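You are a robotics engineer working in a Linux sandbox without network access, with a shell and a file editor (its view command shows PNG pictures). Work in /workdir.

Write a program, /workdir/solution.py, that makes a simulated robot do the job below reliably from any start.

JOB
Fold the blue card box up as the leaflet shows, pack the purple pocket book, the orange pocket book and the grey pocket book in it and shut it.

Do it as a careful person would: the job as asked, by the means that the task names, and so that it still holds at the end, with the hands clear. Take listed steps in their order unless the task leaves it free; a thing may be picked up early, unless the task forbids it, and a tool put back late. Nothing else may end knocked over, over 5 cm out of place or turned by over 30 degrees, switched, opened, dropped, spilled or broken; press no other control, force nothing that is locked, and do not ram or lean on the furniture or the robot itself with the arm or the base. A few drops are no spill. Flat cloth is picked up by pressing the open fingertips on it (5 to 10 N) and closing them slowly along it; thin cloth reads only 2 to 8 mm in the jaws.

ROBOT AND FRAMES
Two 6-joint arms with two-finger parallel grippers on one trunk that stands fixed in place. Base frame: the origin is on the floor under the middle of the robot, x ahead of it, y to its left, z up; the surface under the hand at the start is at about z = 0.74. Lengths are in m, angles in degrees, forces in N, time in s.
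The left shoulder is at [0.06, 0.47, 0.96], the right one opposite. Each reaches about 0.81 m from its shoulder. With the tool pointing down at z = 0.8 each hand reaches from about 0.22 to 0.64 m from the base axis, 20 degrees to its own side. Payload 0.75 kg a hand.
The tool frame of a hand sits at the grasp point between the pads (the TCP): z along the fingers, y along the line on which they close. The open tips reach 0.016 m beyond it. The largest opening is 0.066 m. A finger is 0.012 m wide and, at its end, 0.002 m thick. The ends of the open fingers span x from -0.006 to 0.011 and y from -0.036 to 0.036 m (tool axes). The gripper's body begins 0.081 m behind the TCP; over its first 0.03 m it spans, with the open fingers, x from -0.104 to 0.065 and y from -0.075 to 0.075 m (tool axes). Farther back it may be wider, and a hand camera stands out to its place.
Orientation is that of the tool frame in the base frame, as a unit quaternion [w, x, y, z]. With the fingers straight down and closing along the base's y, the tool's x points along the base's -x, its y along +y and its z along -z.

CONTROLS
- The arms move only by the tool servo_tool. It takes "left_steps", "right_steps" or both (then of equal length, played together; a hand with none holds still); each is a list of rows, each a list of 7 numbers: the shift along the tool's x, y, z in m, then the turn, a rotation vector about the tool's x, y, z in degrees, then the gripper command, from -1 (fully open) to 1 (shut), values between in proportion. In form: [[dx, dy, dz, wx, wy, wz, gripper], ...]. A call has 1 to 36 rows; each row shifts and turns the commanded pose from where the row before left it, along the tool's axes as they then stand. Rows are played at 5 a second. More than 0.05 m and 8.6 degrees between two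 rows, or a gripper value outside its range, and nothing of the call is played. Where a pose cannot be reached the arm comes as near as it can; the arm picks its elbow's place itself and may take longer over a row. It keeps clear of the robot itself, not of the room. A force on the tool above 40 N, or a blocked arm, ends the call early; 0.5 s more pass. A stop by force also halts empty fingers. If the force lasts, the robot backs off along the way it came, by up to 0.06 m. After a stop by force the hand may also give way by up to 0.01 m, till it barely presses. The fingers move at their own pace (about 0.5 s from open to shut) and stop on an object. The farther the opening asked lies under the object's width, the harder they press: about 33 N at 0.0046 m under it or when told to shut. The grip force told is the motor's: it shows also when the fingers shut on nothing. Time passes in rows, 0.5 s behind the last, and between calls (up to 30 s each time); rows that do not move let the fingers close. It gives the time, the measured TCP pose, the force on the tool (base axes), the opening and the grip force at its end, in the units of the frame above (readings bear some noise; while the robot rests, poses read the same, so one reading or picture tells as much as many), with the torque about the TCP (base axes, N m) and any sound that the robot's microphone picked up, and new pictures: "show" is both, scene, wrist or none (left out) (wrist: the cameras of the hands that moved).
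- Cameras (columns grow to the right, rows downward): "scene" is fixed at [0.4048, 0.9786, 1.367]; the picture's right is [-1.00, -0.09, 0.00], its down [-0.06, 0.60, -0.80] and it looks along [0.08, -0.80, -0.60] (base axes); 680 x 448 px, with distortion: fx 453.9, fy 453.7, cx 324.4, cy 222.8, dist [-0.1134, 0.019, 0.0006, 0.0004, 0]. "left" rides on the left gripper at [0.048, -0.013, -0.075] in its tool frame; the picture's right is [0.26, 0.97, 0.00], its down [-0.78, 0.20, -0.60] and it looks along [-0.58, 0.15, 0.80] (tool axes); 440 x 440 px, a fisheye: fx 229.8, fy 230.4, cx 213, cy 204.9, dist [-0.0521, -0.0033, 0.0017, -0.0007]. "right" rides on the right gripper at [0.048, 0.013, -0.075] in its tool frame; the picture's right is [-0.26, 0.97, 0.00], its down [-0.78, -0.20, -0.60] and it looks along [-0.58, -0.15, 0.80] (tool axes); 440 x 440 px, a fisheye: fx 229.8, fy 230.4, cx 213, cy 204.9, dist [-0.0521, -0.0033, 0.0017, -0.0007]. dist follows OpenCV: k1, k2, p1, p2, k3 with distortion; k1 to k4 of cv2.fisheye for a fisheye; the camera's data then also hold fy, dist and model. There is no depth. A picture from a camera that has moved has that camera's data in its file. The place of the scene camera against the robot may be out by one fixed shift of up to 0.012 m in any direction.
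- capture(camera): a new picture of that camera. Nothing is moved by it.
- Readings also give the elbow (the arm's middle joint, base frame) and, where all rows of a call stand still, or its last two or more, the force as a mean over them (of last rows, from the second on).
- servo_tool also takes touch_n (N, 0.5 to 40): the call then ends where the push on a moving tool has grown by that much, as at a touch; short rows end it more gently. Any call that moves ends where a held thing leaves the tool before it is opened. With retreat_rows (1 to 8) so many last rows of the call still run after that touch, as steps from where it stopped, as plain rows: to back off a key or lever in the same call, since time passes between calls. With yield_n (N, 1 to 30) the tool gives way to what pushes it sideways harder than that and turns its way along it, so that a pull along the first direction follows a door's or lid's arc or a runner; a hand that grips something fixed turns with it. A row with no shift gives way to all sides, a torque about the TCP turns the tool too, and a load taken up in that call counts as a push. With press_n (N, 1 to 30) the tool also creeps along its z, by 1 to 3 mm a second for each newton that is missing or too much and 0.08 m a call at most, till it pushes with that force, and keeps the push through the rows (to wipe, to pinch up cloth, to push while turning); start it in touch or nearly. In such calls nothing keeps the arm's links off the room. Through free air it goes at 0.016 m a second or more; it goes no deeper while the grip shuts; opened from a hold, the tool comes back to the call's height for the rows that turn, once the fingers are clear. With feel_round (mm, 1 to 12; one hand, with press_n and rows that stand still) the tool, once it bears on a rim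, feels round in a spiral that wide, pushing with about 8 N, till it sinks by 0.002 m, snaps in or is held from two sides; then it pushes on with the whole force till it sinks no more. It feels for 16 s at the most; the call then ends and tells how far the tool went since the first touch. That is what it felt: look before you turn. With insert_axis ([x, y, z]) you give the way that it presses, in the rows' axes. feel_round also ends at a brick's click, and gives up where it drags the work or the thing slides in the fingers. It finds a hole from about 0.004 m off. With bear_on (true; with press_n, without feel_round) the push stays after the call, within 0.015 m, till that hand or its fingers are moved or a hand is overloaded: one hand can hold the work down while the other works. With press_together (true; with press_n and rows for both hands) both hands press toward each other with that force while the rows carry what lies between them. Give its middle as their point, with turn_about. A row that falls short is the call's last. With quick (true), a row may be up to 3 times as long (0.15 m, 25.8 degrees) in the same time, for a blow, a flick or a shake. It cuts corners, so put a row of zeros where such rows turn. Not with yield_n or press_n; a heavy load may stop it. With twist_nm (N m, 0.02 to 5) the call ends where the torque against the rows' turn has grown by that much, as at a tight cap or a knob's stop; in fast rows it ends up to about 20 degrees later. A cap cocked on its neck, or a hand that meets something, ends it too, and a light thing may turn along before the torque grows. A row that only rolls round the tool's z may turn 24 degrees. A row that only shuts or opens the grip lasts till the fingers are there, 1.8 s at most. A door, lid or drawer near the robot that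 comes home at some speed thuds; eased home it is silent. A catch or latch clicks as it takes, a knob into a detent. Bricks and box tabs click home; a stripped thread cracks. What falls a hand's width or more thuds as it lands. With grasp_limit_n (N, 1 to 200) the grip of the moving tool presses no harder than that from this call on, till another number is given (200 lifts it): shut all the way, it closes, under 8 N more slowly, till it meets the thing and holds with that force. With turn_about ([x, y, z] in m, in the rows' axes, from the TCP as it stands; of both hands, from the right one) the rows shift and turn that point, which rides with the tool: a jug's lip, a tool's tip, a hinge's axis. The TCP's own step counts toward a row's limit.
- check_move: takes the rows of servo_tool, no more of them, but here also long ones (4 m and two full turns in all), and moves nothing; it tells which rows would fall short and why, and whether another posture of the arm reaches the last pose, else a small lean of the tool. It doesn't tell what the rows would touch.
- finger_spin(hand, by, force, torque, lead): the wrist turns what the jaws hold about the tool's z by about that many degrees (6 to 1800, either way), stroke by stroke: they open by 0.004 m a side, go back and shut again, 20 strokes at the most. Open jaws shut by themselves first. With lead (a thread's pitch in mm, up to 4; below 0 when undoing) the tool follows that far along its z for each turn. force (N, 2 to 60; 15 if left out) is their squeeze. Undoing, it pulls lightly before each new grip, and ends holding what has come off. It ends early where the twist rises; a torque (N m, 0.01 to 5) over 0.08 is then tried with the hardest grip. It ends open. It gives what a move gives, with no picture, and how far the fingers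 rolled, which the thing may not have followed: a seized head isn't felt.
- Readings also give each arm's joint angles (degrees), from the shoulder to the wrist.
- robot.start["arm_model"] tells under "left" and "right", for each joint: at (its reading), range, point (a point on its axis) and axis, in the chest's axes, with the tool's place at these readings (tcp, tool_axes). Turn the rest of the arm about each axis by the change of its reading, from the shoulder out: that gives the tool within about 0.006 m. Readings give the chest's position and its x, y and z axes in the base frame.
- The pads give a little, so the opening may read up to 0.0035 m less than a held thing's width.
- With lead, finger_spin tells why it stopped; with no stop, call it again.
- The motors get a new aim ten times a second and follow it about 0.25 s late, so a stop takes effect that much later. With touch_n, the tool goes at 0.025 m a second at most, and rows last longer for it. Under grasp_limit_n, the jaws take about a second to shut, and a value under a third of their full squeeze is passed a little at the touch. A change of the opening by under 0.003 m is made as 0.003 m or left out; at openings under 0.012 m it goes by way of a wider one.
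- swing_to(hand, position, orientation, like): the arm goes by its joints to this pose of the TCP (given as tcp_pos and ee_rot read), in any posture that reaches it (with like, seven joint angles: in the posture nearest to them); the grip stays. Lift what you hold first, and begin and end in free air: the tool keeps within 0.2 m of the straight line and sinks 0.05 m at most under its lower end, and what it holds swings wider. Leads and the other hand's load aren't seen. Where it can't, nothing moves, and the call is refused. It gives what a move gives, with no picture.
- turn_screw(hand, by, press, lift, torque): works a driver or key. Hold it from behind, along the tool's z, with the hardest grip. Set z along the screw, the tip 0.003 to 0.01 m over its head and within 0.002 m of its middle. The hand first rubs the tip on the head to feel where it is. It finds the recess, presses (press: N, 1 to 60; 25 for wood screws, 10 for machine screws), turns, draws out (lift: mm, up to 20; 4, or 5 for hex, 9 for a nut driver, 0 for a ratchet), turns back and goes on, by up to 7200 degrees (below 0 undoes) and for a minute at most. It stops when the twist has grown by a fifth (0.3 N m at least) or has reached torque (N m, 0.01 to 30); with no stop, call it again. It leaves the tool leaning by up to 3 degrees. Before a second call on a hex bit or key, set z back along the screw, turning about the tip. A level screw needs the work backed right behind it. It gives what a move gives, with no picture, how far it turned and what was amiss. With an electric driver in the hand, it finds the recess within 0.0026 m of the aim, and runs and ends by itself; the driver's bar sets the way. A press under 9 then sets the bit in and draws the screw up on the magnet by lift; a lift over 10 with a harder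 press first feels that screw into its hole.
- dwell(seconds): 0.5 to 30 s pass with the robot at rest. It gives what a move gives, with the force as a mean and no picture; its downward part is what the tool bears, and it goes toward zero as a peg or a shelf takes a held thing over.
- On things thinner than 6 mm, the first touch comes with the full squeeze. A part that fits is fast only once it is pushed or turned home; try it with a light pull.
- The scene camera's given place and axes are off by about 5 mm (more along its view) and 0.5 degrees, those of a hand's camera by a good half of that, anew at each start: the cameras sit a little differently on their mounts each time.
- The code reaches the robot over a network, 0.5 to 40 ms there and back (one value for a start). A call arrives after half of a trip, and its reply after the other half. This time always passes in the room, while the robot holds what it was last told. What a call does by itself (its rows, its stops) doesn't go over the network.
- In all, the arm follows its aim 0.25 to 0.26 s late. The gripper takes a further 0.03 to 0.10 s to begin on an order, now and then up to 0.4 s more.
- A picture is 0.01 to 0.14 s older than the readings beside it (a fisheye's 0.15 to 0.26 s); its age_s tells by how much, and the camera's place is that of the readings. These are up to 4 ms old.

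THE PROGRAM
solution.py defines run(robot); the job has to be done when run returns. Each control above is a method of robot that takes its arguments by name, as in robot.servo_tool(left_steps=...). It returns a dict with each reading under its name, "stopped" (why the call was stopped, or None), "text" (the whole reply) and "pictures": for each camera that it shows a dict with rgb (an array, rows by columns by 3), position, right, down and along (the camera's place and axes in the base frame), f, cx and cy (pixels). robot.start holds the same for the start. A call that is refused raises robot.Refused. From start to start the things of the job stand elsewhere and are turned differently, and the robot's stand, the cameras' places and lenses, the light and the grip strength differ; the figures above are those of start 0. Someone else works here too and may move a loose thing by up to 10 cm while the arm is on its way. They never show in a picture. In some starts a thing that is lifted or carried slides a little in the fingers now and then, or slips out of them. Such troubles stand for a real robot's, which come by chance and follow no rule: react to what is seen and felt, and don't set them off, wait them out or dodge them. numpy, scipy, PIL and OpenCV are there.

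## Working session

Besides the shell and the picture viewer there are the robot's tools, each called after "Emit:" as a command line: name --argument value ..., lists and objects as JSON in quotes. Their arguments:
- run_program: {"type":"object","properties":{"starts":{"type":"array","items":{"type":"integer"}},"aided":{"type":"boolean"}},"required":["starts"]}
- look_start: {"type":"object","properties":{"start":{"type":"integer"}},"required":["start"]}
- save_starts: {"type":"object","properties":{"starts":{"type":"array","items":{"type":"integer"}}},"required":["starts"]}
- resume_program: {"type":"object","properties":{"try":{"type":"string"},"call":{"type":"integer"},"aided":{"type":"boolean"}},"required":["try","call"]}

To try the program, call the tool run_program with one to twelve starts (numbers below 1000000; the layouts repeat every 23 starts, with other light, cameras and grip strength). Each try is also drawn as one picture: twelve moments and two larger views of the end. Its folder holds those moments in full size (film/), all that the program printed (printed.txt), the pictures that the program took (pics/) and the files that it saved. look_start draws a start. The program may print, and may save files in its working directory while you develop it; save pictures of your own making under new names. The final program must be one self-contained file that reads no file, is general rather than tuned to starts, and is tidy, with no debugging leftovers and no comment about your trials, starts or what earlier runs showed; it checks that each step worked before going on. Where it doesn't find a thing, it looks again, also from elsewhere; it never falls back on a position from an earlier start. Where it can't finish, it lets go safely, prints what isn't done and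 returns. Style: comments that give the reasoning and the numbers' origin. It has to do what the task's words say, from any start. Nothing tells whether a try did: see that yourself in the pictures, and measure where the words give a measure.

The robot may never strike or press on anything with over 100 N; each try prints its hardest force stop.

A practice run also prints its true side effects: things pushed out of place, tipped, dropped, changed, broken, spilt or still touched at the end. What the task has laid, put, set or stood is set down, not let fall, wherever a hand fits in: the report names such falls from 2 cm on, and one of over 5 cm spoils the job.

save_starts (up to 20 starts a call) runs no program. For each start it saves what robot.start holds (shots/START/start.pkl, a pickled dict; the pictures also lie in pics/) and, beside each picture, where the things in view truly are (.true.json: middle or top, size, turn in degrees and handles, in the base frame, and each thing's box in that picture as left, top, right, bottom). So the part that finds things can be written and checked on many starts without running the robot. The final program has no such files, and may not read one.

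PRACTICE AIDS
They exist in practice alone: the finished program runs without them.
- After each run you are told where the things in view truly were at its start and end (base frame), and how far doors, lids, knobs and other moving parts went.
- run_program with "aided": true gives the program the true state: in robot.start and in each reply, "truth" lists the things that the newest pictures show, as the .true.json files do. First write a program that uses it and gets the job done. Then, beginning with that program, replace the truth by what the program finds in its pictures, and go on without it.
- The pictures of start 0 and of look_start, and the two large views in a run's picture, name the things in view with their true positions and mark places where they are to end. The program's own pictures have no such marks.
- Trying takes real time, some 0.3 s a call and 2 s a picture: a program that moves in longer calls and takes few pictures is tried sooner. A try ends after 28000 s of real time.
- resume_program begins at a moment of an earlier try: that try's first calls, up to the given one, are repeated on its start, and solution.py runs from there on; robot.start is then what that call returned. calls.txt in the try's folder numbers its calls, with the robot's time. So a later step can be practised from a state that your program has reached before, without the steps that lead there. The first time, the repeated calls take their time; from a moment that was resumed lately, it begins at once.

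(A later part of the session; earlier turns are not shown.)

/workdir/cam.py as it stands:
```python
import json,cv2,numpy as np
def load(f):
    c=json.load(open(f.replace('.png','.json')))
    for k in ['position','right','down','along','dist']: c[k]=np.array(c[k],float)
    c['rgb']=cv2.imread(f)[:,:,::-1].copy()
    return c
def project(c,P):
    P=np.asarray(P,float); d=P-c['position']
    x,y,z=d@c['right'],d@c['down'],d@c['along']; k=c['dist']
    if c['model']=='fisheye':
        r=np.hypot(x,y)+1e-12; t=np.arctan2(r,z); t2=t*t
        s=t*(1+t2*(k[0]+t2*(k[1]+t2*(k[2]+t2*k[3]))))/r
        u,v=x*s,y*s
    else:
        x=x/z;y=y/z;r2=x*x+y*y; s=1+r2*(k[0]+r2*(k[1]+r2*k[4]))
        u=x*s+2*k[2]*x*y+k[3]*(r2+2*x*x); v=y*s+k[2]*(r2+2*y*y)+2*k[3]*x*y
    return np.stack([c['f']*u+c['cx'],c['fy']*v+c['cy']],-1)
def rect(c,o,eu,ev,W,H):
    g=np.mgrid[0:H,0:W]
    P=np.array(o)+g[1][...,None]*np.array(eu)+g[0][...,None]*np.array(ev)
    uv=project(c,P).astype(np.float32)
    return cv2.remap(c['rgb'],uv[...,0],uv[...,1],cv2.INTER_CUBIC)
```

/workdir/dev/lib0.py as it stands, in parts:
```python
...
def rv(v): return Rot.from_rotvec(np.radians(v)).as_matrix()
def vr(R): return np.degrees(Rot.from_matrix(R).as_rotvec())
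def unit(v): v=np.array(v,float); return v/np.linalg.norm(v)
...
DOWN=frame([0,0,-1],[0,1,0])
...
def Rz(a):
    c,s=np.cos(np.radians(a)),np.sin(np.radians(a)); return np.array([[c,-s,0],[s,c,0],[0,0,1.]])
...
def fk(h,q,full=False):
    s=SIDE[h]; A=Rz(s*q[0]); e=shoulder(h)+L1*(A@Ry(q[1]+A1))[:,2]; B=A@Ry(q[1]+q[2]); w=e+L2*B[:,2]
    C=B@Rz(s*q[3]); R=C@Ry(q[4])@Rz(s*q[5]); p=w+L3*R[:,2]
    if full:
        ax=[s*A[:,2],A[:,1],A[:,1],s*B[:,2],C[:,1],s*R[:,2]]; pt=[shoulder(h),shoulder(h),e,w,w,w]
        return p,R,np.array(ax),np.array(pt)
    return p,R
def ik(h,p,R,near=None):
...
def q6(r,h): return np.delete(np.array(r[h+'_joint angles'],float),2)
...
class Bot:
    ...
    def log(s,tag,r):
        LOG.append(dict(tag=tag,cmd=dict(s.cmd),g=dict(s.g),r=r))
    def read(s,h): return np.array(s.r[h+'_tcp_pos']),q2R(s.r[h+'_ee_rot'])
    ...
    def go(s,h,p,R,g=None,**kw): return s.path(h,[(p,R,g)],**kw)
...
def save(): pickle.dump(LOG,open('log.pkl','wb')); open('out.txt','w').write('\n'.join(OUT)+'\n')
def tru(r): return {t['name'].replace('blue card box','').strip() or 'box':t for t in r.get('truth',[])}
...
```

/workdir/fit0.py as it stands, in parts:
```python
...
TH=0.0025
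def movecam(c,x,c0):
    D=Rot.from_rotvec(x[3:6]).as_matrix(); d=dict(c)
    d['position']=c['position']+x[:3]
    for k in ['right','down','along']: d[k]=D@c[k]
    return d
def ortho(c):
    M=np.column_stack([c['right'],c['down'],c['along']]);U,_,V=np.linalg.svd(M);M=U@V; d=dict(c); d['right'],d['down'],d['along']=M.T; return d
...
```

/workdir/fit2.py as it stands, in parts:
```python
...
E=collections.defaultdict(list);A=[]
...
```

View /workdir/v/a.png

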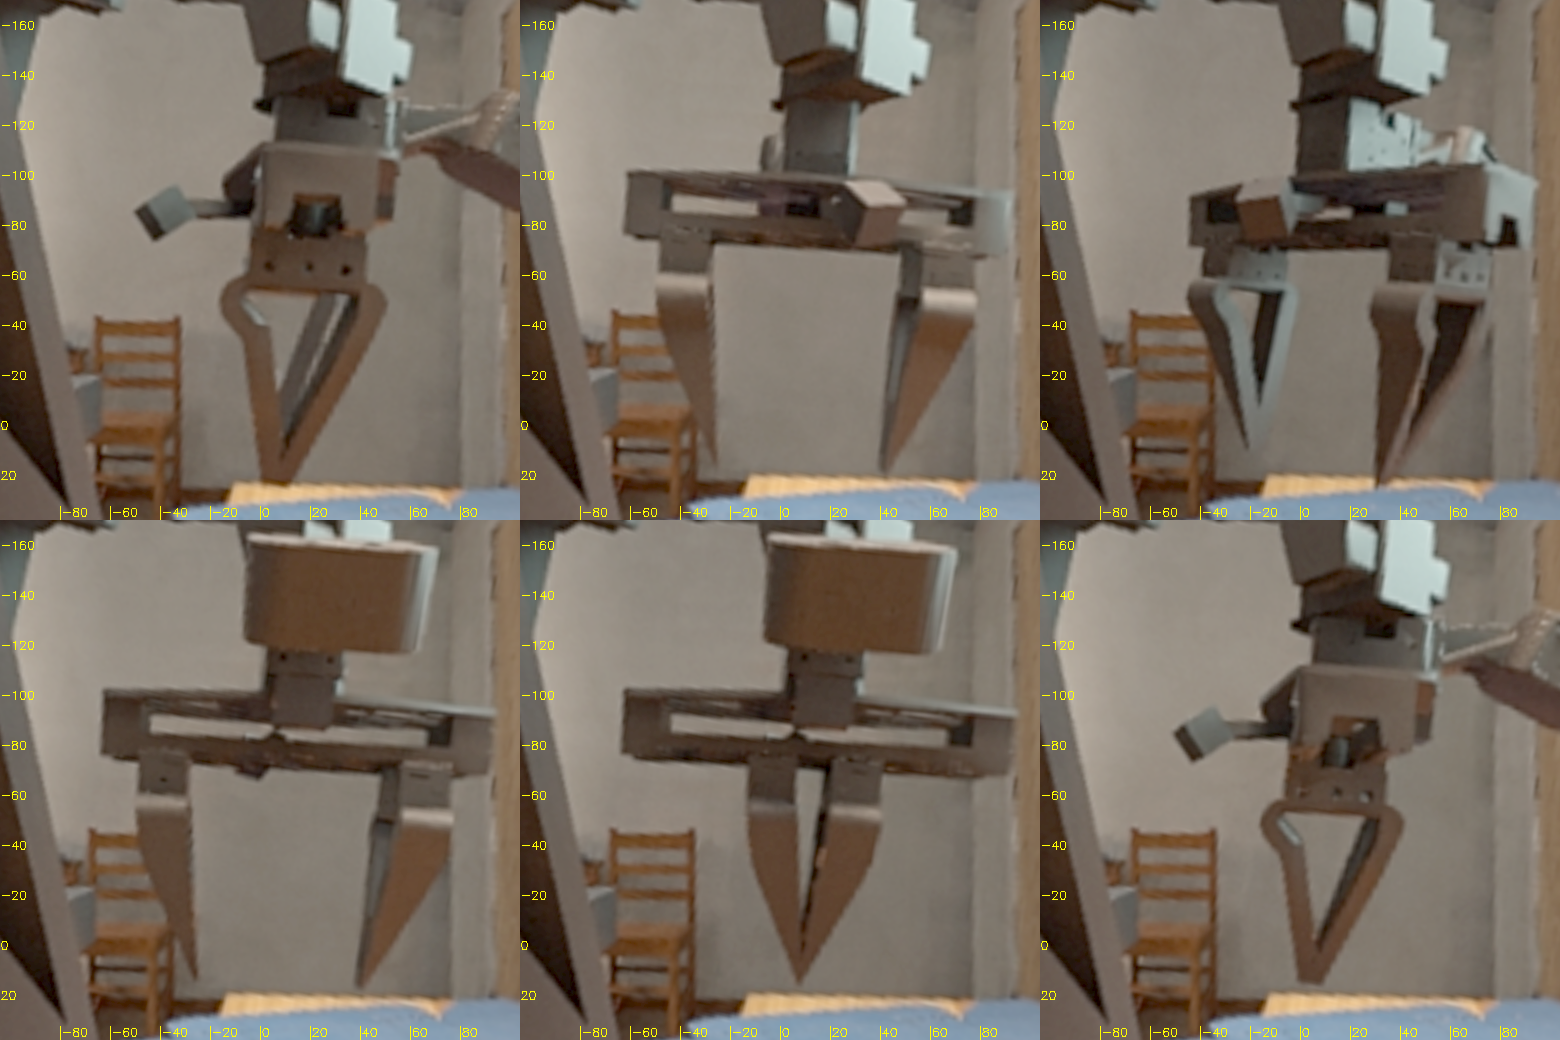

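```bash
cd /workdir; cat > fin1.py <<'E'
from fit0 import *
rows=[]
for st in [0,2,13]:
    L=pickle.load(open(f'runs/004_start{st}/log.pkl','rb')); out=[]
    for i in [27,29,30]:
        im=L[i]['r']['pictures']['left']['rgb'][120:240,130:300]
        out.append(cv2.resize((255*(im/255.)**0.6).astype(np.uint8),None,fx=3.5,fy=3.5,interpolation=cv2.INTER_CUBIC))
    rows.append(np.hstack(out))
cv2.imwrite('v/a.png',np.vstack(rows)[:,:,::-1])
E
python3 fin1.py
```

```text
(no output)
```

View /workdir/v/a.png

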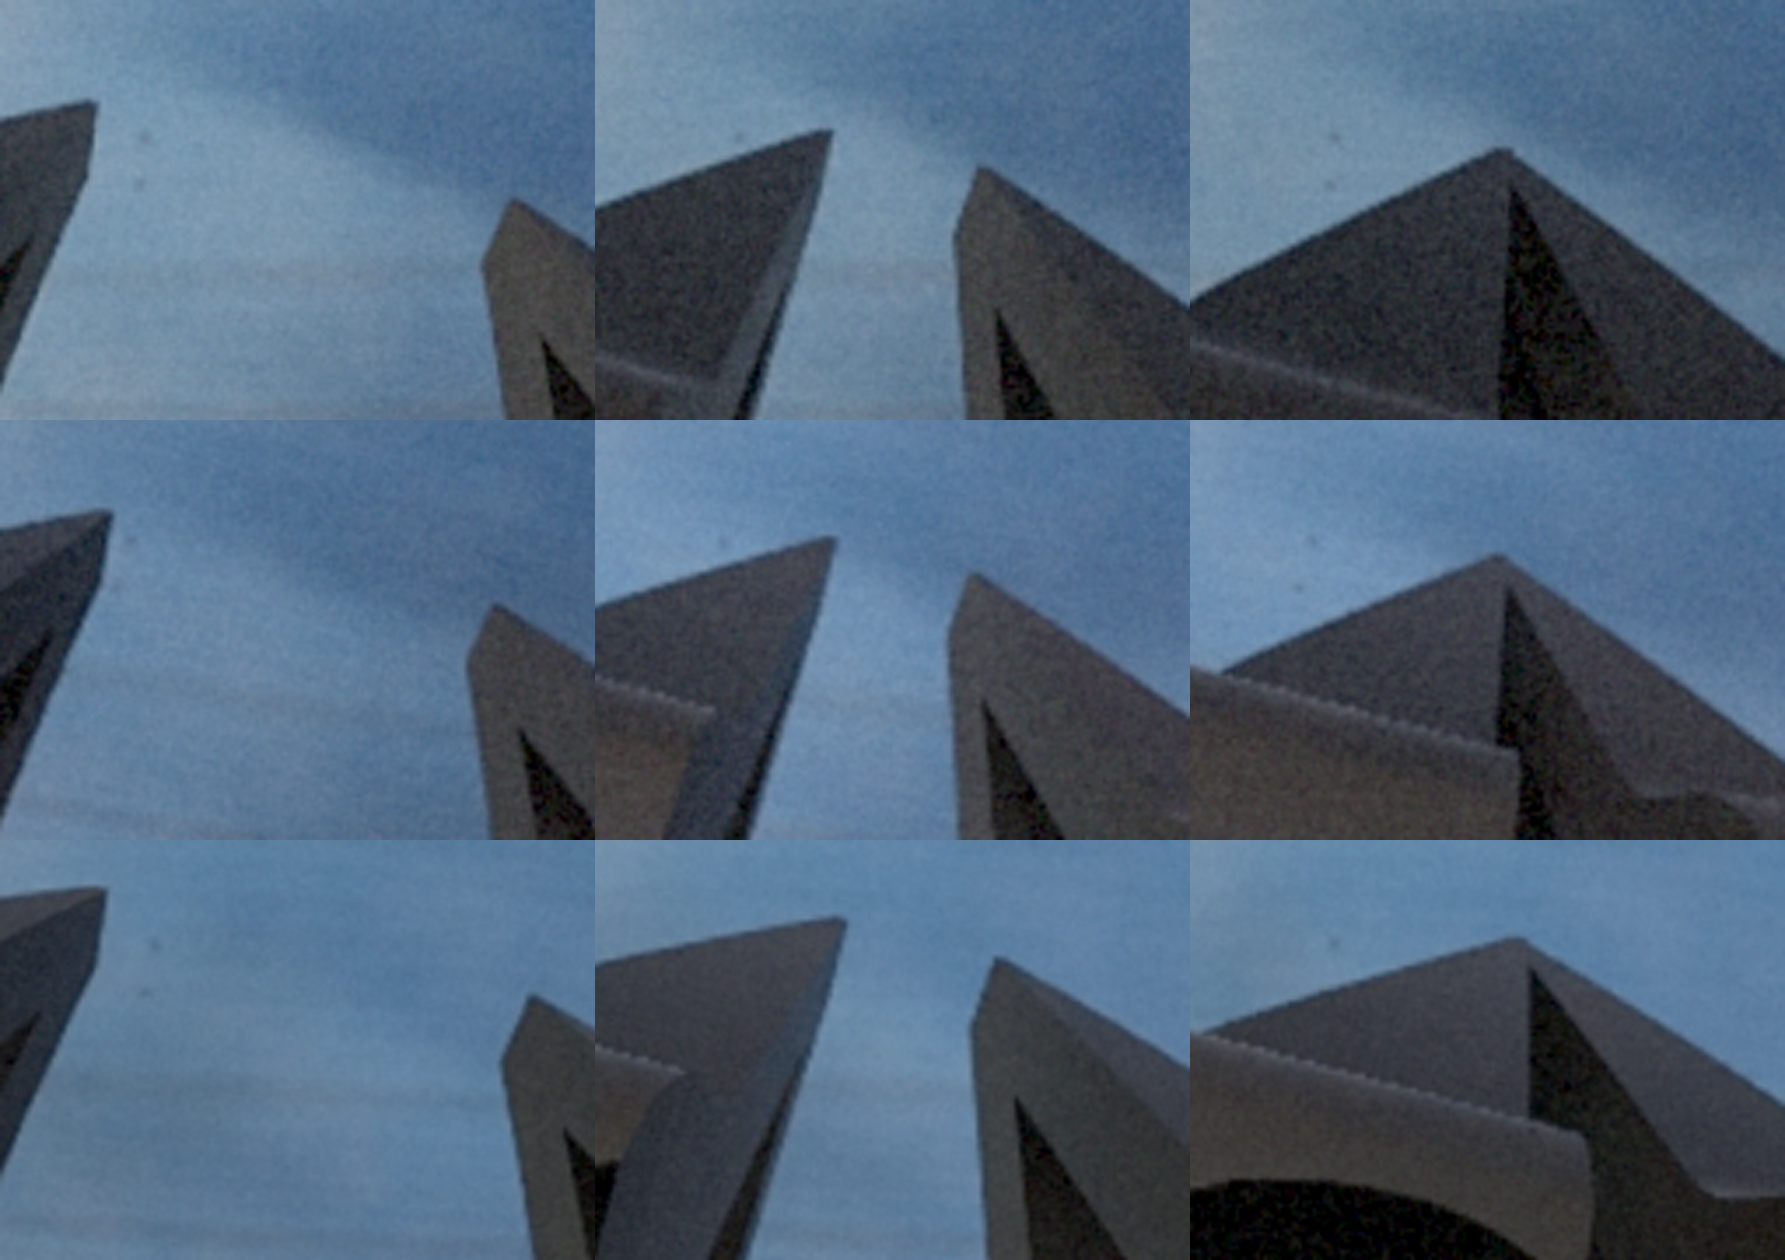

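```bash
cd /workdir; cat > fit4.py <<'E'
from fit0 import *
from scipy.optimize import least_squares
from fit2 import pts,nrm
Ls={st:pickle.load(open(f'runs/004_start{st}/log.pkl','rb')) for st in [0,2,13]}
res=pickle.load(open('dev/fit004.pkl','rb')); h='left'
M=lambda c:np.column_stack([c['right'],c['down'],c['along']])
cp=np.array([0.0485,-0.0125,-0.073]); cR=M(ortho(dict(right=[0.2563,0.9666,0],down=[-0.7765,0.2059,-0.5955],along=[-0.5755,0.1527,0.8034])))
def apex(c,g):
    im=cv2.GaussianBlur(c['rgb'].astype(np.float32),(0,0),0.8); F=im[...,2]-im[...,0]
    x0,y0=int(g[0])-25,int(g[1])-30; W=F[y0:y0+55,x0:x0+50]; W=cv2.resize(W,None,fx=4,fy=4,interpolation=cv2.INTER_CUBIC)
    th=(np.percentile(W,60)+np.percentile(W,5))/2; ys,xs=np.nonzero(W<th)
    k=ys<=ys.min()+1
    return np.array([x0+(xs[k].mean()+.5)/4-.5,y0+(ys.min()+.5)/4-.5])
data={}
for st in Ls:
    L=Ls[st]; Q,QC,G,dirn=pickle.load(open(f'dev/q{st}.pkl','rb')); T=tru(L[0]['r']); B=Rz(T['box']['yaw']); o=np.array(T['box']['centre']); o[2]=0.74
    Ws=[]
    for i in range(31):
        c,good,e,sc,sd=res[st,i]; P=np.c_[pts,np.full(len(pts),TH)]@B.T+o; uv=project(c,P); N=np.c_[nrm,np.zeros(len(nrm))]@B.T
        t=project(c,P+np.cross([0,0,1.],N)*1e-3)-uv; n=np.c_[t[:,1],-t[:,0]]; n/=np.linalg.norm(n,axis=1)[:,None]
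        J=np.stack([((project(movecam(c,e*1e-5,0),P)-uv)*n).sum(1)/1e-5 for e in np.eye(6)],1)[good]
        C=np.linalg.inv(J.T@J)*1.0**2+np.diag([2e-4]*3+[np.radians(.05)]*3)**2; Ws.append(np.linalg.cholesky(np.linalg.inv(C)).T)
    tips=[]
    for i in [27,28,29,30]:
        c=dict(L[i]['r']['pictures'][h]); c.update(position=cp,right=cR[:,0],down=cR[:,1],along=cR[:,2]); op=L[i]['r'][h+'_opening']
        for s in (-1,1):
            if i>=29: continue
            g=project(c,[0.005,s*op/2,0.016]); a=apex(c,g); tips.append((s,op,a))
    data[st]=(Q,G,dirn,B,o,Ws,tips,c)
def f(X,use):
    out=[];tp=X[-3:]/1000;E=[];TE=[]
    for k,st in enumerate(Ls):
        x=X[k*40:k*40+40]*use; Q,G,dirn,B,o,Ws,tips,c0=data[st]; D=Rz(x[14])
        for i in range(28):
            q=Q[i]+x[:6]+x[15:21]*G[i]+x[21:27]*dirn[i]
            p,R,ax,pt=fk(h,q,True); p=p+x[27]/1000*unit(pt[2]-pt[1])+x[28]/1000*unit(pt[3]-pt[2])+[0,0,x[29]/1000]
            P=p+R@(cp+x[6:9]/1000); C=R@cR@rv(x[9:12]); c=res[st,i][0]
            P=o+D@(P-o)+np.r_[x[12:14],0]/1000; C=D@C
            e=np.r_[P-c['position'],np.radians(vr(C@M(c).T))]; out.append(Ws[i]@e)
            tipc=c['position']+M(c)@(cR@rv(x[9:12])).T@(np.array([0,0,0.016])-cp-x[6:9]/1000); E.append(np.r_[(P+C@(cR@rv(x[9:12])).T@(np.array([0,0,0.016])-cp-x[6:9]/1000)-tipc)*1000,np.degrees(e[3:])])
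        C=cR@rv(x[9:12]); c=dict(c0,position=cp+x[6:9]/1000,right=C[:,0],down=C[:,1],along=C[:,2])
        for s,op,a in tips: TE.append(project(c,[tp[0],s*(op/2+tp[1]),tp[2]])-a); out.append(TE[-1]/0.5)
        x=X[k*40:k*40+40]
        out.append(np.r_[x[:6]/5,x[6:9]/4,x[9:12]/0.4,x[12:14]/20,x[14]/2,x[15:27]/0.3,x[27:]/2])
    f.E=np.array(E);f.TE=np.array(TE)
    return np.concatenate(out)
for name,idx in [('base',[]),('grav',range(15,21)),('grav+links',[*range(15,21),27,28,29]),('all',range(15,30))]:
    use=np.zeros(40);use[:15]=1;use[list(idx)]=1
    r=least_squares(f,np.r_[np.zeros(120),5,0,16],args=(use,),loss='soft_l1',max_nfev=8); f(r.x,use)
    print(name,round(r.cost),'tip',np.round(r.x[-3:],2),'rms',np.round(f.E.std(0),2),np.round(f.TE.std(0),2))
    for k in range(3): print('   ',np.round(r.x[k*40:k*40+30][use[:30]>0],2))
E
sed -i 's/^pts,nrm,ids=outline(half); res=.*/pts,nrm,ids=outline(half)/; /^E=collections/,$d' fit2.py; time python3 fit4.py
```

```text
base 841 tip [ 6.95  1.36 16.58] rms [1.36 1.93 1.04 0.2  0.18 0.14] [3.08 2.16]
    [ 0.03  0.05  0.75  0.45 -2.1   2.48 -0.98 -0.54  1.77 -0.08  0.93 -1.13 -0.9   0.13  0.45]
    [-0.84 -0.55  0.62  2.49 -0.82  1.07 -0.63 -0.42 -2.06  0.35  0.32 -0.33 -0.48  0.41 -0.11]
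    [-0.87  1.64 -1.6   1.76  1.62  1.52 -4.54  0.07  0.38 -0.12  0.09 -0.47  1.63 -0.41 -0.44]
grav 8170 tip [ 5.01  0.01 16.  ] rms [3.52 3.64 2.75 0.76 1.3  0.79] [6.44 6.05]
    [-0.1   0.03 -0.04  0.09 -0.1   0.11 -0.01  0.    0.01 -0.03  0.01 -0.13  0.01 -0.    0.11  0.    0.13 -0.15  0.   -0.01  0.  ]
    [ 0.03 -0.01 -0.    0.22  0.01  0.09  0.01 -0.01 -0.01  0.09  0.   -0.1  -0.01 -0.01  0.08  0.   -0.04 -0.    0.02  0.    0.  ]
    [-0.09  0.04 -0.01  0.1   0.    0.08 -0.02 -0.    0.   -0.02 -0.   -0.09  0.01 -0.    0.08 -0.    0.1  -0.03 -0.02 -0.    0.  ]
grav+links 8168 tip [ 5.01  0.01 16.  ] rms [3.52 3.64 2.74 0.76 1.29 0.79] [6.44 6.05]
    [-0.1   0.03 -0.04  0.09 -0.1   0.11 -0.01  0.    0.01 -0.03  0.01 -0.13  0.01 -0.    0.11 -0.    0.13 -0.15  0.   -0.01  0.   -0.01  0.02 -0.02]
    [ 0.03 -0.01 -0.    0.22  0.01  0.09  0.01 -0.01 -0.01  0.09  0.   -0.1  -0.01 -0.01  0.08  0.   -0.04 -0.    0.02  0.    0.    0.   -0.    0.  ]
    [-0.09  0.04 -0.01  0.1   0.    0.08 -0.02 -0.    0.   -0.02 -0.   -0.09  0.01 -0.    0.08  0.    0.1  -0.03 -0.02 -0.    0.    0.    0.01 -0.  ]
all 8145 tip [ 5.01  0.01 16.  ] rms [3.49 3.58 2.75 0.76 1.29 0.78] [6.44 6.06]
    [-0.1   0.03 -0.04  0.08 -0.1   0.11 -0.01  0.    0.01 -0.03  0.01 -0.12  0.01 -0.    0.11 -0.    0.13 -0.15  0.   -0.01  0.   -0.   -0.01 -0.   -0.01 -0.    0.01 -0.01
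  0.02 -0.02]
    [ 0.03 -0.01 -0.    0.22  0.01  0.09  0.01 -0.01 -0.01  0.09  0.   -0.1  -0.01 -0.01  0.08 -0.   -0.04 -0.01  0.02  0.    0.    0.04 -0.02  0.02 -0.04 -0.01 -0.02  0.
 -0.    0.  ]
    [-0.09  0.04 -0.01  0.1   0.    0.08 -0.02 -0.    0.   -0.02 -0.01 -0.09  0.01 -0.    0.08  0.    0.1  -0.04 -0.02 -0.    0.   -0.03 -0.04 -0.02  0.    0.02 -0.    0.
  0.01 -0.  ]
real	0m31.043s
user	0m32.886s
sys	0m0.160s
```

```bash
cd /workdir; python3 - <<'E'
s=open('fit4.py').read()
a=s.index("    r=least_squares"); b=s.index("    print(name")
s=s[:a]+"""    X=np.r_[np.zeros(120),5,0,16]; free=np.r_[use,use,use,1,1,1]>0
    for it in range(5):
        e=f(X,use); J=np.stack([(f(X+d*1e-4,use)-e)/1e-4 for d in np.eye(123)[free]],1)
        w=1/(1+(e/3)**2) if it>1 else np.ones(len(e)); X[free]-=np.linalg.solve(J.T@(J*w[:,None]),J.T@(w*e))
    class r: x=X; cost=(f(X,use)**2).sum()/2
"""+s[b:]
open('fit4.py','w').write(s)
E
time python3 fit4.py
```

```text
base 297 tip [ 7.4   1.79 17.03] rms [0.58 0.69 0.47 0.17 0.11 0.1 ] [0.48 0.25]
    [-0.18  0.09 -0.02  0.4  -1.44  4.41 -1.63 -0.04  5.47 -0.13 -0.02  0.36 -4.79 -0.26  0.12]
    [-0.81 -0.21  0.27  2.44 -0.73  1.53 -0.39 -0.26 -3.24  0.37  0.08  0.1  -1.12  1.08  0.1 ]
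    [-0.62  0.25 -0.25  1.59  1.36  1.9  -8.47  0.52  4.56  0.21 -0.17 -0.02  3.93 -0.27  0.02]
grav 258 tip [ 7.45  1.78 17.01] rms [0.55 0.69 0.43 0.16 0.11 0.1 ] [0.47 0.3 ]
    [-0.16 -0.28  0.29  0.4  -1.52  4.43 -1.62 -0.02  5.49 -0.09 -0.01  0.36 -3.93 -0.28  0.11  0.    0.03 -0.02 -0.3  -0.04  0.07]
    [-0.8  -0.46  0.5   2.45 -0.77  1.55 -0.37 -0.26 -3.29  0.38  0.09  0.11 -0.81  1.08  0.09  0.    0.03 -0.04 -0.07 -0.03 -0.11]
    [-0.62  0.14 -0.24  1.59  1.34  1.9  -8.46  0.53  4.63  0.2  -0.17 -0.01  4.22 -0.37  0.02  0.    0.01  0.02  0.07 -0.06  0.08]
grav+links 248 tip [ 7.45  1.73 17.34] rms [0.53 0.7  0.41 0.17 0.11 0.1 ] [0.42 0.24]
    [-0.16 -0.35  0.32  0.4  -1.52  4.44 -1.62 -0.02  5.72 -0.1  -0.02  0.36 -3.96 -0.26  0.1   0.    0.04 -0.02 -0.27 -0.02  0.08  0.05  0.2   0.13]
    [-0.79 -0.64  0.48  2.45 -0.8   1.56 -0.43 -0.23 -2.87  0.38  0.08  0.11 -1.05  1.29  0.08  0.    0.04 -0.01 -0.03  0.02 -0.15 -0.09  0.77  0.69]
    [-0.62  0.39 -0.48  1.58  1.23  1.92 -8.61  0.63  5.55  0.2  -0.2  -0.01  3.47 -0.12  0.02  0.   -0.    0.08  0.16  0.07 -0.03 -0.09  0.55  2.34]
all 227 tip [ 7.54  1.71 17.3 ] rms [0.53 0.68 0.39 0.16 0.1  0.09] [0.41 0.21]
    [-0.17 -0.24  0.25  0.41 -1.54  4.42 -1.54 -0.04  5.67 -0.1  -0.02  0.37 -4.07 -0.23  0.11  0.    0.03 -0.01 -0.35 -0.07  0.04 -0.    0.02  0.    0.01 -0.01  0.05  0.07
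  0.19  0.27]
    [-0.8  -0.58  0.51  2.47 -0.8   1.57 -0.39 -0.23 -2.75  0.38  0.08  0.11 -1.23  1.53  0.07  0.    0.03 -0.01 -0.06  0.03 -0.16 -0.01  0.   -0.03 -0.02 -0.01 -0.    0.08
  1.    0.75]
    [-0.63  0.44 -0.5   1.59  1.21  1.9  -8.54  0.63  5.52  0.22 -0.19 -0.01  3.4  -0.15  0.02  0.   -0.01  0.08  0.05  0.05  0.01 -0.02  0.    0.   -0.05 -0.   -0.   -0.08
  0.55  2.48]
real	0m16.170s
user	0m18.260s
sys	0m0.140s
```

```bash
cd /workdir; cat > dev/e4.py <<'E'
def run(robot):
    b=Bot(robot); h='left'
    P=np.array([0.45,0.30,0.80])
    b.go(h,P,DOWN,1,tag='down')
    for i in range(4): b.go(h,P,DOWN,hold=9,tag='wait')
    for ax in (2,0,1):
        for sg in (1,-1):
            for i in range(10):
                P=P+np.eye(3)[ax]*sg*0.002; b.go(h,P,DOWN,tag='step%d%+d'%(ax,sg))
            for i in range(2): b.go(h,P,DOWN,hold=9,tag='wait')
    for i in range(3):
        b.go(h,P+[0,0,0.05],DOWN,tag='up'); b.go(h,P+[0,0,0.05],DOWN,hold=20,tag='wait');b.go(h,P,DOWN,step=[0.03,0.01,0.003][i],tag='down'); b.go(h,P,DOWN,hold=20,tag='wait')
    save()
E
cat dev/lib0.py dev/e4.py > solution.py
```

```text
(no output)
```

Emit:
run_program --starts '[0]' --aided true

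```text
start 0: the program ran to its end; ended at 124 s after 89 calls; force stops 0; side effects: none; picture: runs/006_start0/film.png
truly, at the start (base frame, m): blue card box middle [0.435, 0.379, 0.741], turned -69.0 degrees; purple pocket book middle [0.607, 0.123, 0.748], turned 177.0 degrees; blue card box inside top [0.437, 0.38, 0.743], turned -69.0 degrees; orange pocket book middle [0.441, 0.113, 0.748], turned -138.0 degrees; grey pocket book middle [0.369, -0.145, 0.748], turned 179.0 degrees; letter i block middle [0.288, -0.001, 0.752], turned -83.0 degrees; blue card box back wall middle [0.518, 0.411, 0.741], turned to -0.0 degrees (shut 90.0, open 0.0); blue card box front wall middle [0.353, 0.348, 0.741], turned to -0.0 degrees (shut 90.0, open 0.0); blue card box left side middle [0.388, 0.502, 0.741], turned to 0.0 degrees (shut 90.0, open 0.0); blue card box wall top middle [0.327, 0.338, 0.741], turned to -0.0 degrees (shut 90.0, open 0.0); blue card box left back ear middle [0.47, 0.533, 0.741], turned to 0.0 degrees (shut 90.0, open 0.0); blue card box right side middle [0.482, 0.257, 0.741], turned to 0.0 degrees (shut 90.0, open 0.0); blue card box inner wall middle [0.302, 0.329, 0.741], turned to -0.0 degrees (shut 90.0, open 0.0); blue card box left front ear middle [0.304, 0.469, 0.741], turned to -0.0 degrees (shut 90.0, open 0.0); blue card box lid middle [0.595, 0.441, 0.741], turned to -0.0 degrees (shut 90.0, open 0.0); blue card box right back ear middle [0.564, 0.289, 0.741], turned to 0.0 degrees (shut 90.0, open 0.0)
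truly, at the end (base frame, m): blue card box middle [0.435, 0.379, 0.741], turned -69.0 degrees; purple pocket book middle [0.607, 0.123, 0.748], turned 177.0 degrees; blue card box inside top [0.437, 0.38, 0.743], turned -69.0 degrees; orange pocket book middle [0.441, 0.113, 0.748], turned -138.0 degrees; grey pocket book middle [0.369, -0.145, 0.748], turned 179.0 degrees; blue card box right side middle [0.482, 0.257, 0.741], turned to 0.0 degrees (shut 90.0, open 0.0); blue card box right front ear middle [0.398, 0.225, 0.741], turned to -0.0 degrees (shut 90.0, open 0.0); blue card box right back ear middle [0.564, 0.289, 0.741], turned to 0.0 degrees (shut 90.0, open 0.0); blue card box front wall middle [0.353, 0.348, 0.741], turned to -0.0 degrees (shut 90.0, open 0.0); blue card box back wall middle [0.518, 0.411, 0.741], turned to -0.0 degrees (shut 90.0, open 0.0); blue card box wall top middle [0.327, 0.338, 0.741], turned to -0.0 degrees (shut 90.0, open 0.0); blue card box inner wall middle [0.302, 0.329, 0.741], turned to -0.0 degrees (shut 90.0, open 0.0); blue card box right lid wing middle [0.64, 0.33, 0.741], turned to 0.0 degrees (shut 90.0, open 0.0); blue card box lid middle [0.595, 0.441, 0.741], turned to -0.0 degrees (shut 90.0, open 0.0); blue card box left side middle [0.388, 0.502, 0.741], turned to 0.0 degrees (shut 90.0, open 0.0); blue card box left front ear middle [0.304, 0.469, 0.741], turned to -0.0 degrees (shut 90.0, open 0.0)
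truly, parts that move: blue card box back wall turns from 90 (shut) to 0 (open) degrees: -0 at the start, -0 to -0 on the way, -0 at the end; blue card box front wall turns from 90 (shut) to 0 (open) degrees: -0 at the start, -0 to -0 on the way, -0 at the end; blue card box left side turns from 90 (shut) to 0 (open) degrees: 0 at the start, 0 to 0 on the way, 0 at the end; blue card box wall top turns from 90 (shut) to 0 (open) degrees: -0 at the start, -0 to -0 on the way, -0 at the end; blue card box left back ear turns from 90 (shut) to 0 (open) degrees: 0 at the start, 0 to 0 on the way, 0 at the end; blue card box right side turns from 90 (shut) to 0 (open) degrees: 0 at the start, 0 to 0 on the way, 0 at the end; blue card box inner wall turns from 90 (shut) to 0 (open) degrees: -0 at the start, -0 to -0 on the way, -0 at the end; blue card box left front ear turns from 90 (shut) to 0 (open) degrees: -0 at the start, -0 to -0 on the way, -0 at the end
```

```bash
cd /workdir; python3 - <<'E'
exec(open('dev/lib0.py').read())
import glob
L=pickle.load(open(sorted(glob.glob('runs/*_start0/log.pkl'))[-1],'rb')); h='left'
for l in L:
    r=l['r']; p=np.array(r[h+'_tcp_pos']); q=q6(r,h); qc=ik(h,*l['cmd'][h],near=q)
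    print(l['tag'],r['clock'],np.round((p-[.45,.3,.8])*1000,1),np.round((p-l['cmd'][h][0])*1000,1),np.round(q-qc,1),np.round(r[h+'_contact_force']))
E
```

```text
start 0.0 [-14.8  97.  234.2] [0. 0. 0.] [-0.   0.  -0.   0.1  0.  -0. ] [ 1. -1. -1.]
down 2.3 [-2.1  1.2  2.4] [-2.1  1.2  2.4] [-0.1 -0.4  0.3  0.2  0.6 -0.4] [-4.  2.  1.]
wait 4.9 [-1.8  1.2  1.9] [-1.8  1.2  1.9] [-0.1 -0.3  0.3  0.1  0.5 -0.4] [-4.  2.  2.]
wait 7.4 [-1.8  1.2  1.9] [-1.8  1.2  1.9] [-0.1 -0.3  0.3  0.1  0.5 -0.4] [-4.  2.  2.]
wait 9.9 [-1.8  1.2  1.9] [-1.8  1.2  1.9] [-0.1 -0.3  0.3  0.1  0.5 -0.4] [-4.  2.  2.]
wait 12.4 [-1.8  1.2  1.9] [-1.8  1.2  1.9] [-0.1 -0.3  0.3  0.1  0.5 -0.4] [-4.  1.  2.]
step2+1 13.2 [-1.3  1.   2.1] [-1.3  1.   0.1] [-0.1 -0.1  0.2  0.1  0.2 -0.4] [-4.  2. -1.]
step2+1 13.9 [-1.6  1.2  2.1] [-1.6  1.2 -1.9] [-0.1  0.1  0.3  0.1 -0.  -0.4] [-3.  2. -1.]
step2+1 14.6 [-1.5  1.5  2.9] [-1.5  1.5 -3.1] [-0.1  0.4  0.1  0.  -0.  -0.4] [-1.  1. -1.]
step2+1 15.3 [-1.5  2.   2.9] [-1.5  2.  -5.1] [-0.1  0.6  0.2 -0.1 -0.2 -0.3] [ 0. -0. -3.]
step2+1 16.1 [-2.5  2.4  2.8] [-2.5  2.4 -7.2] [-0.1  0.8  0.2 -0.1 -0.2 -0.3] [-0. -1. -4.]
step2+1 16.8 [-3.2  2.5  3.1] [-3.2  2.5 -8.9] [-0.1  1.1  0.2 -0.1 -0.1 -0.2] [ 0. -0. -4.]
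step2+1 17.5 [-3.1  2.6  4.2] [-3.1  2.6 -9.8] [-0.1  1.2  0.2 -0.1 -0.2 -0.2] [ 0.  0. -5.]
step2+1 18.3 [-3.3  2.3  6.2] [-3.3  2.3 -9.8] [-0.1  1.1  0.2 -0.2 -0.2 -0.2] [ 1. -1. -4.]
step2+1 19.0 [-3.2  2.4  8.5] [-3.2  2.4 -9.5] [-0.1  1.2  0.3 -0.2 -0.3 -0.2] [ 1. -1. -4.]
step2+1 19.7 [-3.5  2.6 10.3] [-3.5  2.6 -9.7] [-0.1  1.1  0.3 -0.2 -0.3 -0.2] [ 1. -1. -5.]
wait 22.2 [-3.5  2.6 10.3] [-3.5  2.6 -9.7] [-0.1  1.1  0.3 -0.2 -0.3 -0.2] [ 0.  0. -5.]
wait 24.8 [-3.5  2.6 10.3] [-3.5  2.6 -9.7] [-0.1  1.1  0.3 -0.2 -0.3 -0.2] [ 0. -0. -5.]
step2-1 25.5 [-3.5  2.6 10.3] [-3.5  2.6 -7.7] [-0.1  0.9  0.2 -0.2  0.  -0.2] [ 1. -0. -3.]
step2-1 26.2 [-3.2  2.5 10.3] [-3.2  2.5 -5.7] [-0.1  0.6  0.1 -0.2  0.3 -0.2] [-0.  0. -3.]
step2-1 26.9 [-1.7  1.9 10.2] [-1.7  1.9 -3.8] [-0.1  0.4  0.1 -0.2  0.2 -0.2] [ 0. -1. -1.]
step2-1 27.7 [-1.3  1.7 10.2] [-1.3  1.7 -1.8] [-0.1  0.2  0.  -0.1  0.3 -0.2] [-0. -0. -0.]
step2-1 28.4 [-0.6  1.2 10.3] [-0.6  1.2  0.3] [-0.1 -0.1 -0.1 -0.1  0.4 -0.2] [-1.  1.  1.]
step2-1 29.1 [ 0.2  1.  10.2] [0.2 1.  2.2] [-0.1 -0.3 -0.1 -0.1  0.3 -0.2] [ 0. -0.  1.]
step2-1 29.8 [ 1.3  0.5 10. ] [1.3 0.5 4. ] [-0.1 -0.4 -0.2 -0.1  0.3 -0.2] [-0.  2.  2.]
step2-1 30.6 [1.7 0.3 7.8] [1.7 0.3 3.8] [-0.1 -0.5 -0.2 -0.1  0.3 -0.2] [-0.  0.  4.]
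step2-1 31.3 [1.6 0.1 5.7] [1.6 0.1 3.7] [-0.1 -0.3 -0.3 -0.1  0.3 -0.2] [-2.  2.  3.]
step2-1 32.0 [2.3 0.  3.7] [2.3 0.  3.7] [-0.1 -0.3 -0.3 -0.1  0.3 -0.2] [-1. -0.  2.]
wait 34.5 [2.3 0.  3.7] [2.3 0.  3.7] [-0.1 -0.3 -0.3 -0.1  0.3 -0.2] [-1.  0.  1.]
wait 37.1 [2.3 0.  3.7] [2.3 0.  3.7] [-0.1 -0.3 -0.3 -0.2  0.3 -0.2] [-1.  1.  2.]
step0+1 37.8 [1.7 0.2 2.5] [-0.3  0.2  2.5] [ 0.1 -0.4  0.2 -0.2  0.1 -0. ] [-4.  2.  1.]
step0+1 38.5 [ 3.3 -0.1  1.9] [-0.7 -0.1  1.9] [ 0.2 -0.5  0.3 -0.2 -0.1  0.1] [-5.  2.  1.]
step0+1 39.2 [ 5.  -0.5  1.8] [-1.  -0.5  1.8] [ 0.2 -0.4  0.3 -0.2 -0.2  0.2] [-5.  2.  1.]
step0+1 40.0 [ 7.3 -1.1  1.7] [-0.7 -1.1  1.7] [ 0.2 -0.4  0.3 -0.2 -0.2  0.2] [-5.  2.  0.]
step0+1 40.7 [ 9.3 -0.8  1.9] [-0.7 -0.8  1.9] [ 0.2 -0.4  0.2 -0.2 -0.1  0.2] [-6.  3.  1.]
step0+1 41.4 [11.1  0.1  1.4] [-0.9  0.1  1.4] [ 0.1 -0.4  0.4 -0.2 -0.2  0.1] [-5.  2.  1.]
step0+1 42.1 [13.4 -0.3  1.3] [-0.6 -0.3  1.3] [ 0.1 -0.4  0.4 -0.2 -0.2  0.2] [-5.  2.  1.]
step0+1 42.9 [15.2 -0.7  2. ] [-0.8 -0.7  2. ] [ 0.2 -0.5  0.3 -0.2 -0.1  0.2] [-5.  2.  0.]
step0+1 43.6 [17.3  0.   1.8] [-0.7  0.   1.8] [ 0.1 -0.3  0.3 -0.2 -0.1  0.1] [-5.  2.  1.]
step0+1 44.3 [19.1 -0.1  1.5] [-0.9 -0.1  1.5] [ 0.1 -0.3  0.4 -0.2 -0.2  0.2] [-5.  1.  1.]
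wait 46.9 [19.2 -0.1  1.5] [-0.8 -0.1  1.5] [ 0.1 -0.3  0.4 -0.2 -0.2  0.2] [-6.  2.  2.]
wait 49.4 [19.2 -0.1  1.5] [-0.8 -0.1  1.5] [ 0.1 -0.3  0.4 -0.2 -0.2  0.2] [-6.  2.  0.]
step0-1 50.1 [19.2 -0.1  1.5] [ 1.2 -0.1  1.5] [-0.  -0.  -0.1 -0.2  0.1  0.1] [-2.  1.  0.]
step0-1 50.8 [18.2  0.2  0.6] [2.2 0.2 0.6] [-0.1  0.2 -0.6 -0.2  0.2 -0.1] [ 4. -0.  0.]
step0-1 51.6 [15.3  1.4 -1.8] [ 1.3  1.4 -1.8] [-0.1  0.5 -0.5 -0.2  0.3 -0.2] [ 4. -2. -0.]
step0-1 52.3 [13.3  1.4 -3.3] [ 1.3  1.4 -3.3] [-0.2  0.8 -0.6 -0.2  0.4 -0.2] [ 6. -2. -2.]
step0-1 53.0 [10.8  1.6 -5.2] [ 0.8  1.6 -5.2] [-0.2  1.  -0.6 -0.2  0.3 -0.2] [ 6. -1. -2.]
step0-1 53.7 [ 7.7  1.6 -6.9] [-0.3  1.6 -6.9] [-0.1  1.2 -0.5 -0.2  0.3 -0.1] [ 7. -3. -4.]
step0-1 54.5 [ 5.6  1.3 -6.1] [-0.4  1.3 -6.1] [-0.   1.1 -0.5 -0.2  0.3 -0.1] [ 7. -2. -4.]
step0-1 55.2 [ 3.5  2.1 -6.3] [-0.5  2.1 -6.3] [-0.1  1.  -0.5 -0.2  0.2 -0.2] [ 6. -3. -3.]
step0-1 55.9 [ 1.7  1.3 -5.7] [-0.3  1.3 -5.7] [-0.   1.  -0.4 -0.2  0.4 -0.1] [ 6. -4. -3.]
step0-1 56.6 [-0.2  1.7 -6.4] [-0.2  1.7 -6.4] [-0.2  1.2 -0.4 -0.2  0.4 -0.3] [ 6. -2. -3.]
wait 59.2 [-0.3  1.5 -6.4] [-0.3  1.5 -6.4] [-0.2  1.1 -0.4 -0.2  0.3 -0.3] [ 7. -2. -4.]
wait 61.7 [-0.3  1.5 -6.4] [-0.3  1.5 -6.4] [-0.2  1.1 -0.4 -0.2  0.3 -0.3] [ 7. -2. -3.]
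step1+1 62.4 [-1.1  2.2 -6.7] [-1.1  0.2 -6.7] [ 0.1  1.2 -0.4 -0.2  0.3 -0. ] [ 7. -2. -4.]
step1+1 63.1 [-1.3  4.3 -5.9] [-1.3  0.3 -5.9] [ 0.1  1.  -0.3 -0.2  0.3  0.1] [ 6. -4. -3.]
step1+1 63.9 [-1.2  6.3 -6. ] [-1.2  0.3 -6. ] [ 0.1  1.  -0.4 -0.2  0.4  0.1] [ 7. -4. -2.]
step1+1 64.6 [-1.3  8.4 -6. ] [-1.3  0.4 -6. ] [ 0.   1.  -0.4 -0.2  0.3  0.1] [ 6. -3. -4.]
step1+1 65.3 [-0.6 10.7 -6. ] [-0.6  0.7 -6. ] [-0.   1.1 -0.5 -0.2  0.4  0.1] [ 6. -3. -3.]
step1+1 66.0 [-0.8 11.7 -5.9] [-0.8 -0.3 -5.9] [ 0.1  1.1 -0.6 -0.2  0.3  0.1] [ 6. -3. -3.]
step1+1 66.8 [-1.  13.5 -6.9] [-1.  -0.5 -6.9] [ 0.2  1.1 -0.5 -0.2  0.1  0.1] [ 6. -2. -3.]
step1+1 67.5 [-1.2 15.7 -6.7] [-1.2 -0.3 -6.7] [ 0.2  1.1 -0.3 -0.2  0.1  0.2] [ 6. -2. -3.]
step1+1 68.2 [-0.7 17.8 -6.7] [-0.7 -0.2 -6.7] [ 0.1  1.1 -0.4 -0.2  0.2  0.1] [ 7. -2. -3.]
step1+1 69.0 [-0.9 19.7 -6.2] [-0.9 -0.3 -6.2] [ 0.2  1.  -0.4 -0.2  0.2  0.2] [ 6. -3. -3.]
wait 71.5 [-1.  19.7 -6.2] [-1.  -0.3 -6.2] [ 0.2  1.  -0.4 -0.2  0.2  0.2] [ 6. -3. -3.]
wait 74.0 [-1.  19.7 -6.2] [-1.  -0.3 -6.2] [ 0.2  1.  -0.4 -0.2  0.2  0.2] [ 7. -2. -3.]
step1-1 74.7 [-1.  19.7 -6.2] [-1.   1.7 -6.2] [-0.1  0.9 -0.2 -0.2  0.1 -0.1] [ 3. -2. -3.]
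step1-1 75.5 [-1.6 17.8 -6. ] [-1.6  1.8 -6. ] [-0.   0.8 -0.  -0.2  0.  -0.2] [ 4. -2. -3.]
step1-1 76.2 [-2.3 16.2 -5.9] [-2.3  2.2 -5.9] [-0.1  0.7  0.1 -0.2 -0.1 -0.2] [ 0. -0. -4.]
step1-1 76.9 [-2.7 14.5 -5.7] [-2.7  2.5 -5.7] [-0.2  0.6  0.2 -0.2 -0.2 -0.3] [-0.  1. -3.]
step1-1 77.6 [-1.8 12.8 -4.9] [-1.8  2.8 -4.9] [-0.2  0.5  0.3 -0.2 -0.1 -0.3] [-1.  1. -2.]
step1-1 78.4 [-1.4 10.8 -3.8] [-1.4  2.8 -3.8] [-0.2  0.4  0.2 -0.2 -0.  -0.3] [-1.  1. -2.]
step1-1 79.1 [-1.9  8.9 -3.4] [-1.9  2.9 -3.4] [-0.2  0.3  0.3 -0.2 -0.1 -0.2] [-2.  1. -2.]
step1-1 79.8 [-1.6  6.7 -3.2] [-1.6  2.7 -3.2] [-0.2  0.2  0.4 -0.2 -0.2 -0.3] [-3.  2. -2.]
step1-1 80.5 [-0.4  4.2 -1.5] [-0.4  2.2 -1.5] [-0.2  0.1  0.3 -0.2 -0.1 -0.2] [-3.  1. -1.]
step1-1 81.3 [-0.1  1.6 -0.4] [-0.1  1.6 -0.4] [-0.2 -0.   0.2 -0.2 -0.1 -0.3] [-3.  2. -0.]
wait 83.8 [-0.1  1.6 -0.4] [-0.1  1.6 -0.4] [-0.2 -0.   0.2 -0.2 -0.1 -0.3] [-4.  2.  0.]
wait 86.3 [ 0.   1.5 -0.4] [ 0.   1.5 -0.4] [-0.2 -0.   0.2 -0.2 -0.1 -0.3] [-4.  2. -1.]
up 87.2 [-2.5  2.9 40.6] [-2.5  2.9 -9.4] [-0.2  1.   0.4 -0.2 -0.2 -0.2] [ 1. -0. -4.]
wait 92.0 [-2.7  3.  40.6] [-2.7  3.  -9.4] [-0.2  1.   0.4 -0.2 -0.2 -0.2] [ 1. -1. -4.]
down 92.9 [ 2.6 -0.1  4.7] [ 2.6 -0.1  4.7] [-0.1 -0.4 -0.3 -0.2  0.3 -0.2] [ 0. -0.  2.]
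wait 97.6 [ 2.3 -0.4  3.9] [ 2.3 -0.4  3.9] [-0.1 -0.4 -0.2 -0.2  0.1 -0.2] [ 1. -1.  3.]
up 98.5 [-3.1  2.4 41. ] [-3.1  2.4 -9. ] [-0.1  0.9  0.5 -0.2 -0.3 -0.1] [ 0. -0. -4.]
wait 103.3 [-3.4  2.5 41. ] [-3.4  2.5 -9. ] [-0.1  0.9  0.5 -0.2 -0.2 -0.1] [ 2.  0. -4.]
down 105.0 [ 2.9 -0.6  5.2] [ 2.9 -0.6  5.2] [-0.1 -0.4 -0.4 -0.2  0.4 -0.2] [ 1. -1.  2.]
wait 109.7 [ 2.9 -0.7  5.2] [ 2.9 -0.7  5.2] [-0.1 -0.4 -0.4 -0.2  0.4 -0.2] [1. 0. 2.]
up 110.7 [-2.8  2.4 41.3] [-2.8  2.4 -8.7] [-0.1  0.9  0.4 -0.2 -0.2 -0.1] [ 1. -0. -5.]
wait 115.4 [-2.9  2.4 41.7] [-2.9  2.4 -8.3] [-0.1  0.9  0.3 -0.2 -0.  -0.1] [ 1. -0. -4.]
down 119.3 [ 3.4 -0.7  5.6] [ 3.4 -0.7  5.6] [-0.1 -0.5 -0.5 -0.2  0.5 -0.2] [ 1. -0.  2.]
wait 124.0 [ 3.4 -0.7  5.6] [ 3.4 -0.7  5.6] [-0.1 -0.5 -0.5 -0.2  0.5 -0.2] [ 1. -1.  3.]
```

```bash
cd /workdir; cat > fit5.py <<'E'
from fit0 import *
from scipy.optimize import least_squares
h='left'
def grav(h,q):
    p,R,ax,pt=fk(h,q,True); w=pt[3]; e=pt[2]; s=pt[0]
    ms=[(0.8,(s+e)/2*0.6+e*0.4,1),(0.75,e*0.45+w*0.55,2),(0.9,w+R@[-0.02,0,0.08],5)]
    t=np.zeros(6)
    for m,c,k in ms:
        for j in range(k+1): t[j]+=ax[j]@np.cross(c-pt[j],[0,0,-9.81*m])
    return t
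for st in [0,2,13]:
    L=pickle.load(open(f'runs/004_start{st}/log.pkl','rb')); Q,QC,G,dirn=pickle.load(open(f'dev/q{st}.pkl','rb'))
    Q=np.array([(q+q6(l['r'],h))/2 for q,l in zip(Q,L)])
    p0,R0=L[0]['cmd'][h]
    def f(x,full=False):
        D=rv(x[3:6]); out=[]
        for i in range(1,28):
            p,R=L[i]['cmd'][h]; qc=ik(h,p0+x[:3]/1000+D@(p-p0),D@R,Q[i])
            e=Q[i]-qc-x[6:12]*G[i]+dirn[i]*(x[12:18]+x[18:24]*np.abs(G[i])); out.append(e*(np.abs(dirn[i])>0.99))
        if full: return np.array(out)
        return np.r_[np.ravel(out),x[:3]/30,x[3:6]/10,x[6:]/10]
    x=least_squares(f,np.zeros(24)).x
    print(st,'cmd0',np.round(x[:6],2),'sag',np.round(x[6:12],3),'\n  w',np.round(x[12:18],2),'v',np.round(x[18:],3),'rms',np.round(f(x,True).std(0),2), 'G',np.round(np.abs(G).mean(0),2))
    print('  start R',vr(R0@DOWN.T))
E
python3 fit5.py
```

```text
0 cmd0 [ 0.33 -0.29  4.55 -0.2  -0.74  0.02] sag [-0.     0.119  0.094  0.346  0.404 -0.786] 
  w [ 0.09 -0.03  0.45  0.21  0.3   0.16] v [-0.     0.101 -0.028 -0.552 -0.773  0.035] rms [0.08 0.09 0.13 0.17 0.17 0.17] G [0.   6.37 3.41 0.11 0.12 0.01]
  start R [ 0.2292  0.8021 -0.1146]
2 cmd0 [ 0.54 -0.6   4.39 -0.47 -0.54  0.04] sag [-0.     0.093  0.184  0.246 -0.299  0.843] 
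  w [0.04 0.1  0.1  0.19 0.28 0.13] v [ 0.     0.085  0.079 -0.011 -0.292  0.884] rms [0.12 0.12 0.17 0.2  0.13 0.22] G [0.   7.58 3.56 0.16 0.14 0.03]
  start R [ 0.3438  0.573  -0.1146]
13 cmd0 [ 0.57 -0.95  3.13 -0.37 -0.35  0.16] sag [-0.     0.101  0.092  0.273  0.276  1.222] 
  w [ 0.12  0.35  0.83  0.13 -0.01  0.15] v [-0.     0.057 -0.14   0.002  1.003  0.499] rms [0.07 0.12 0.2  0.17 0.15 0.18] G [0.   7.46 3.57 0.14 0.12 0.03]
  start R [ 0.5729  0.5729 -0.1146]
```

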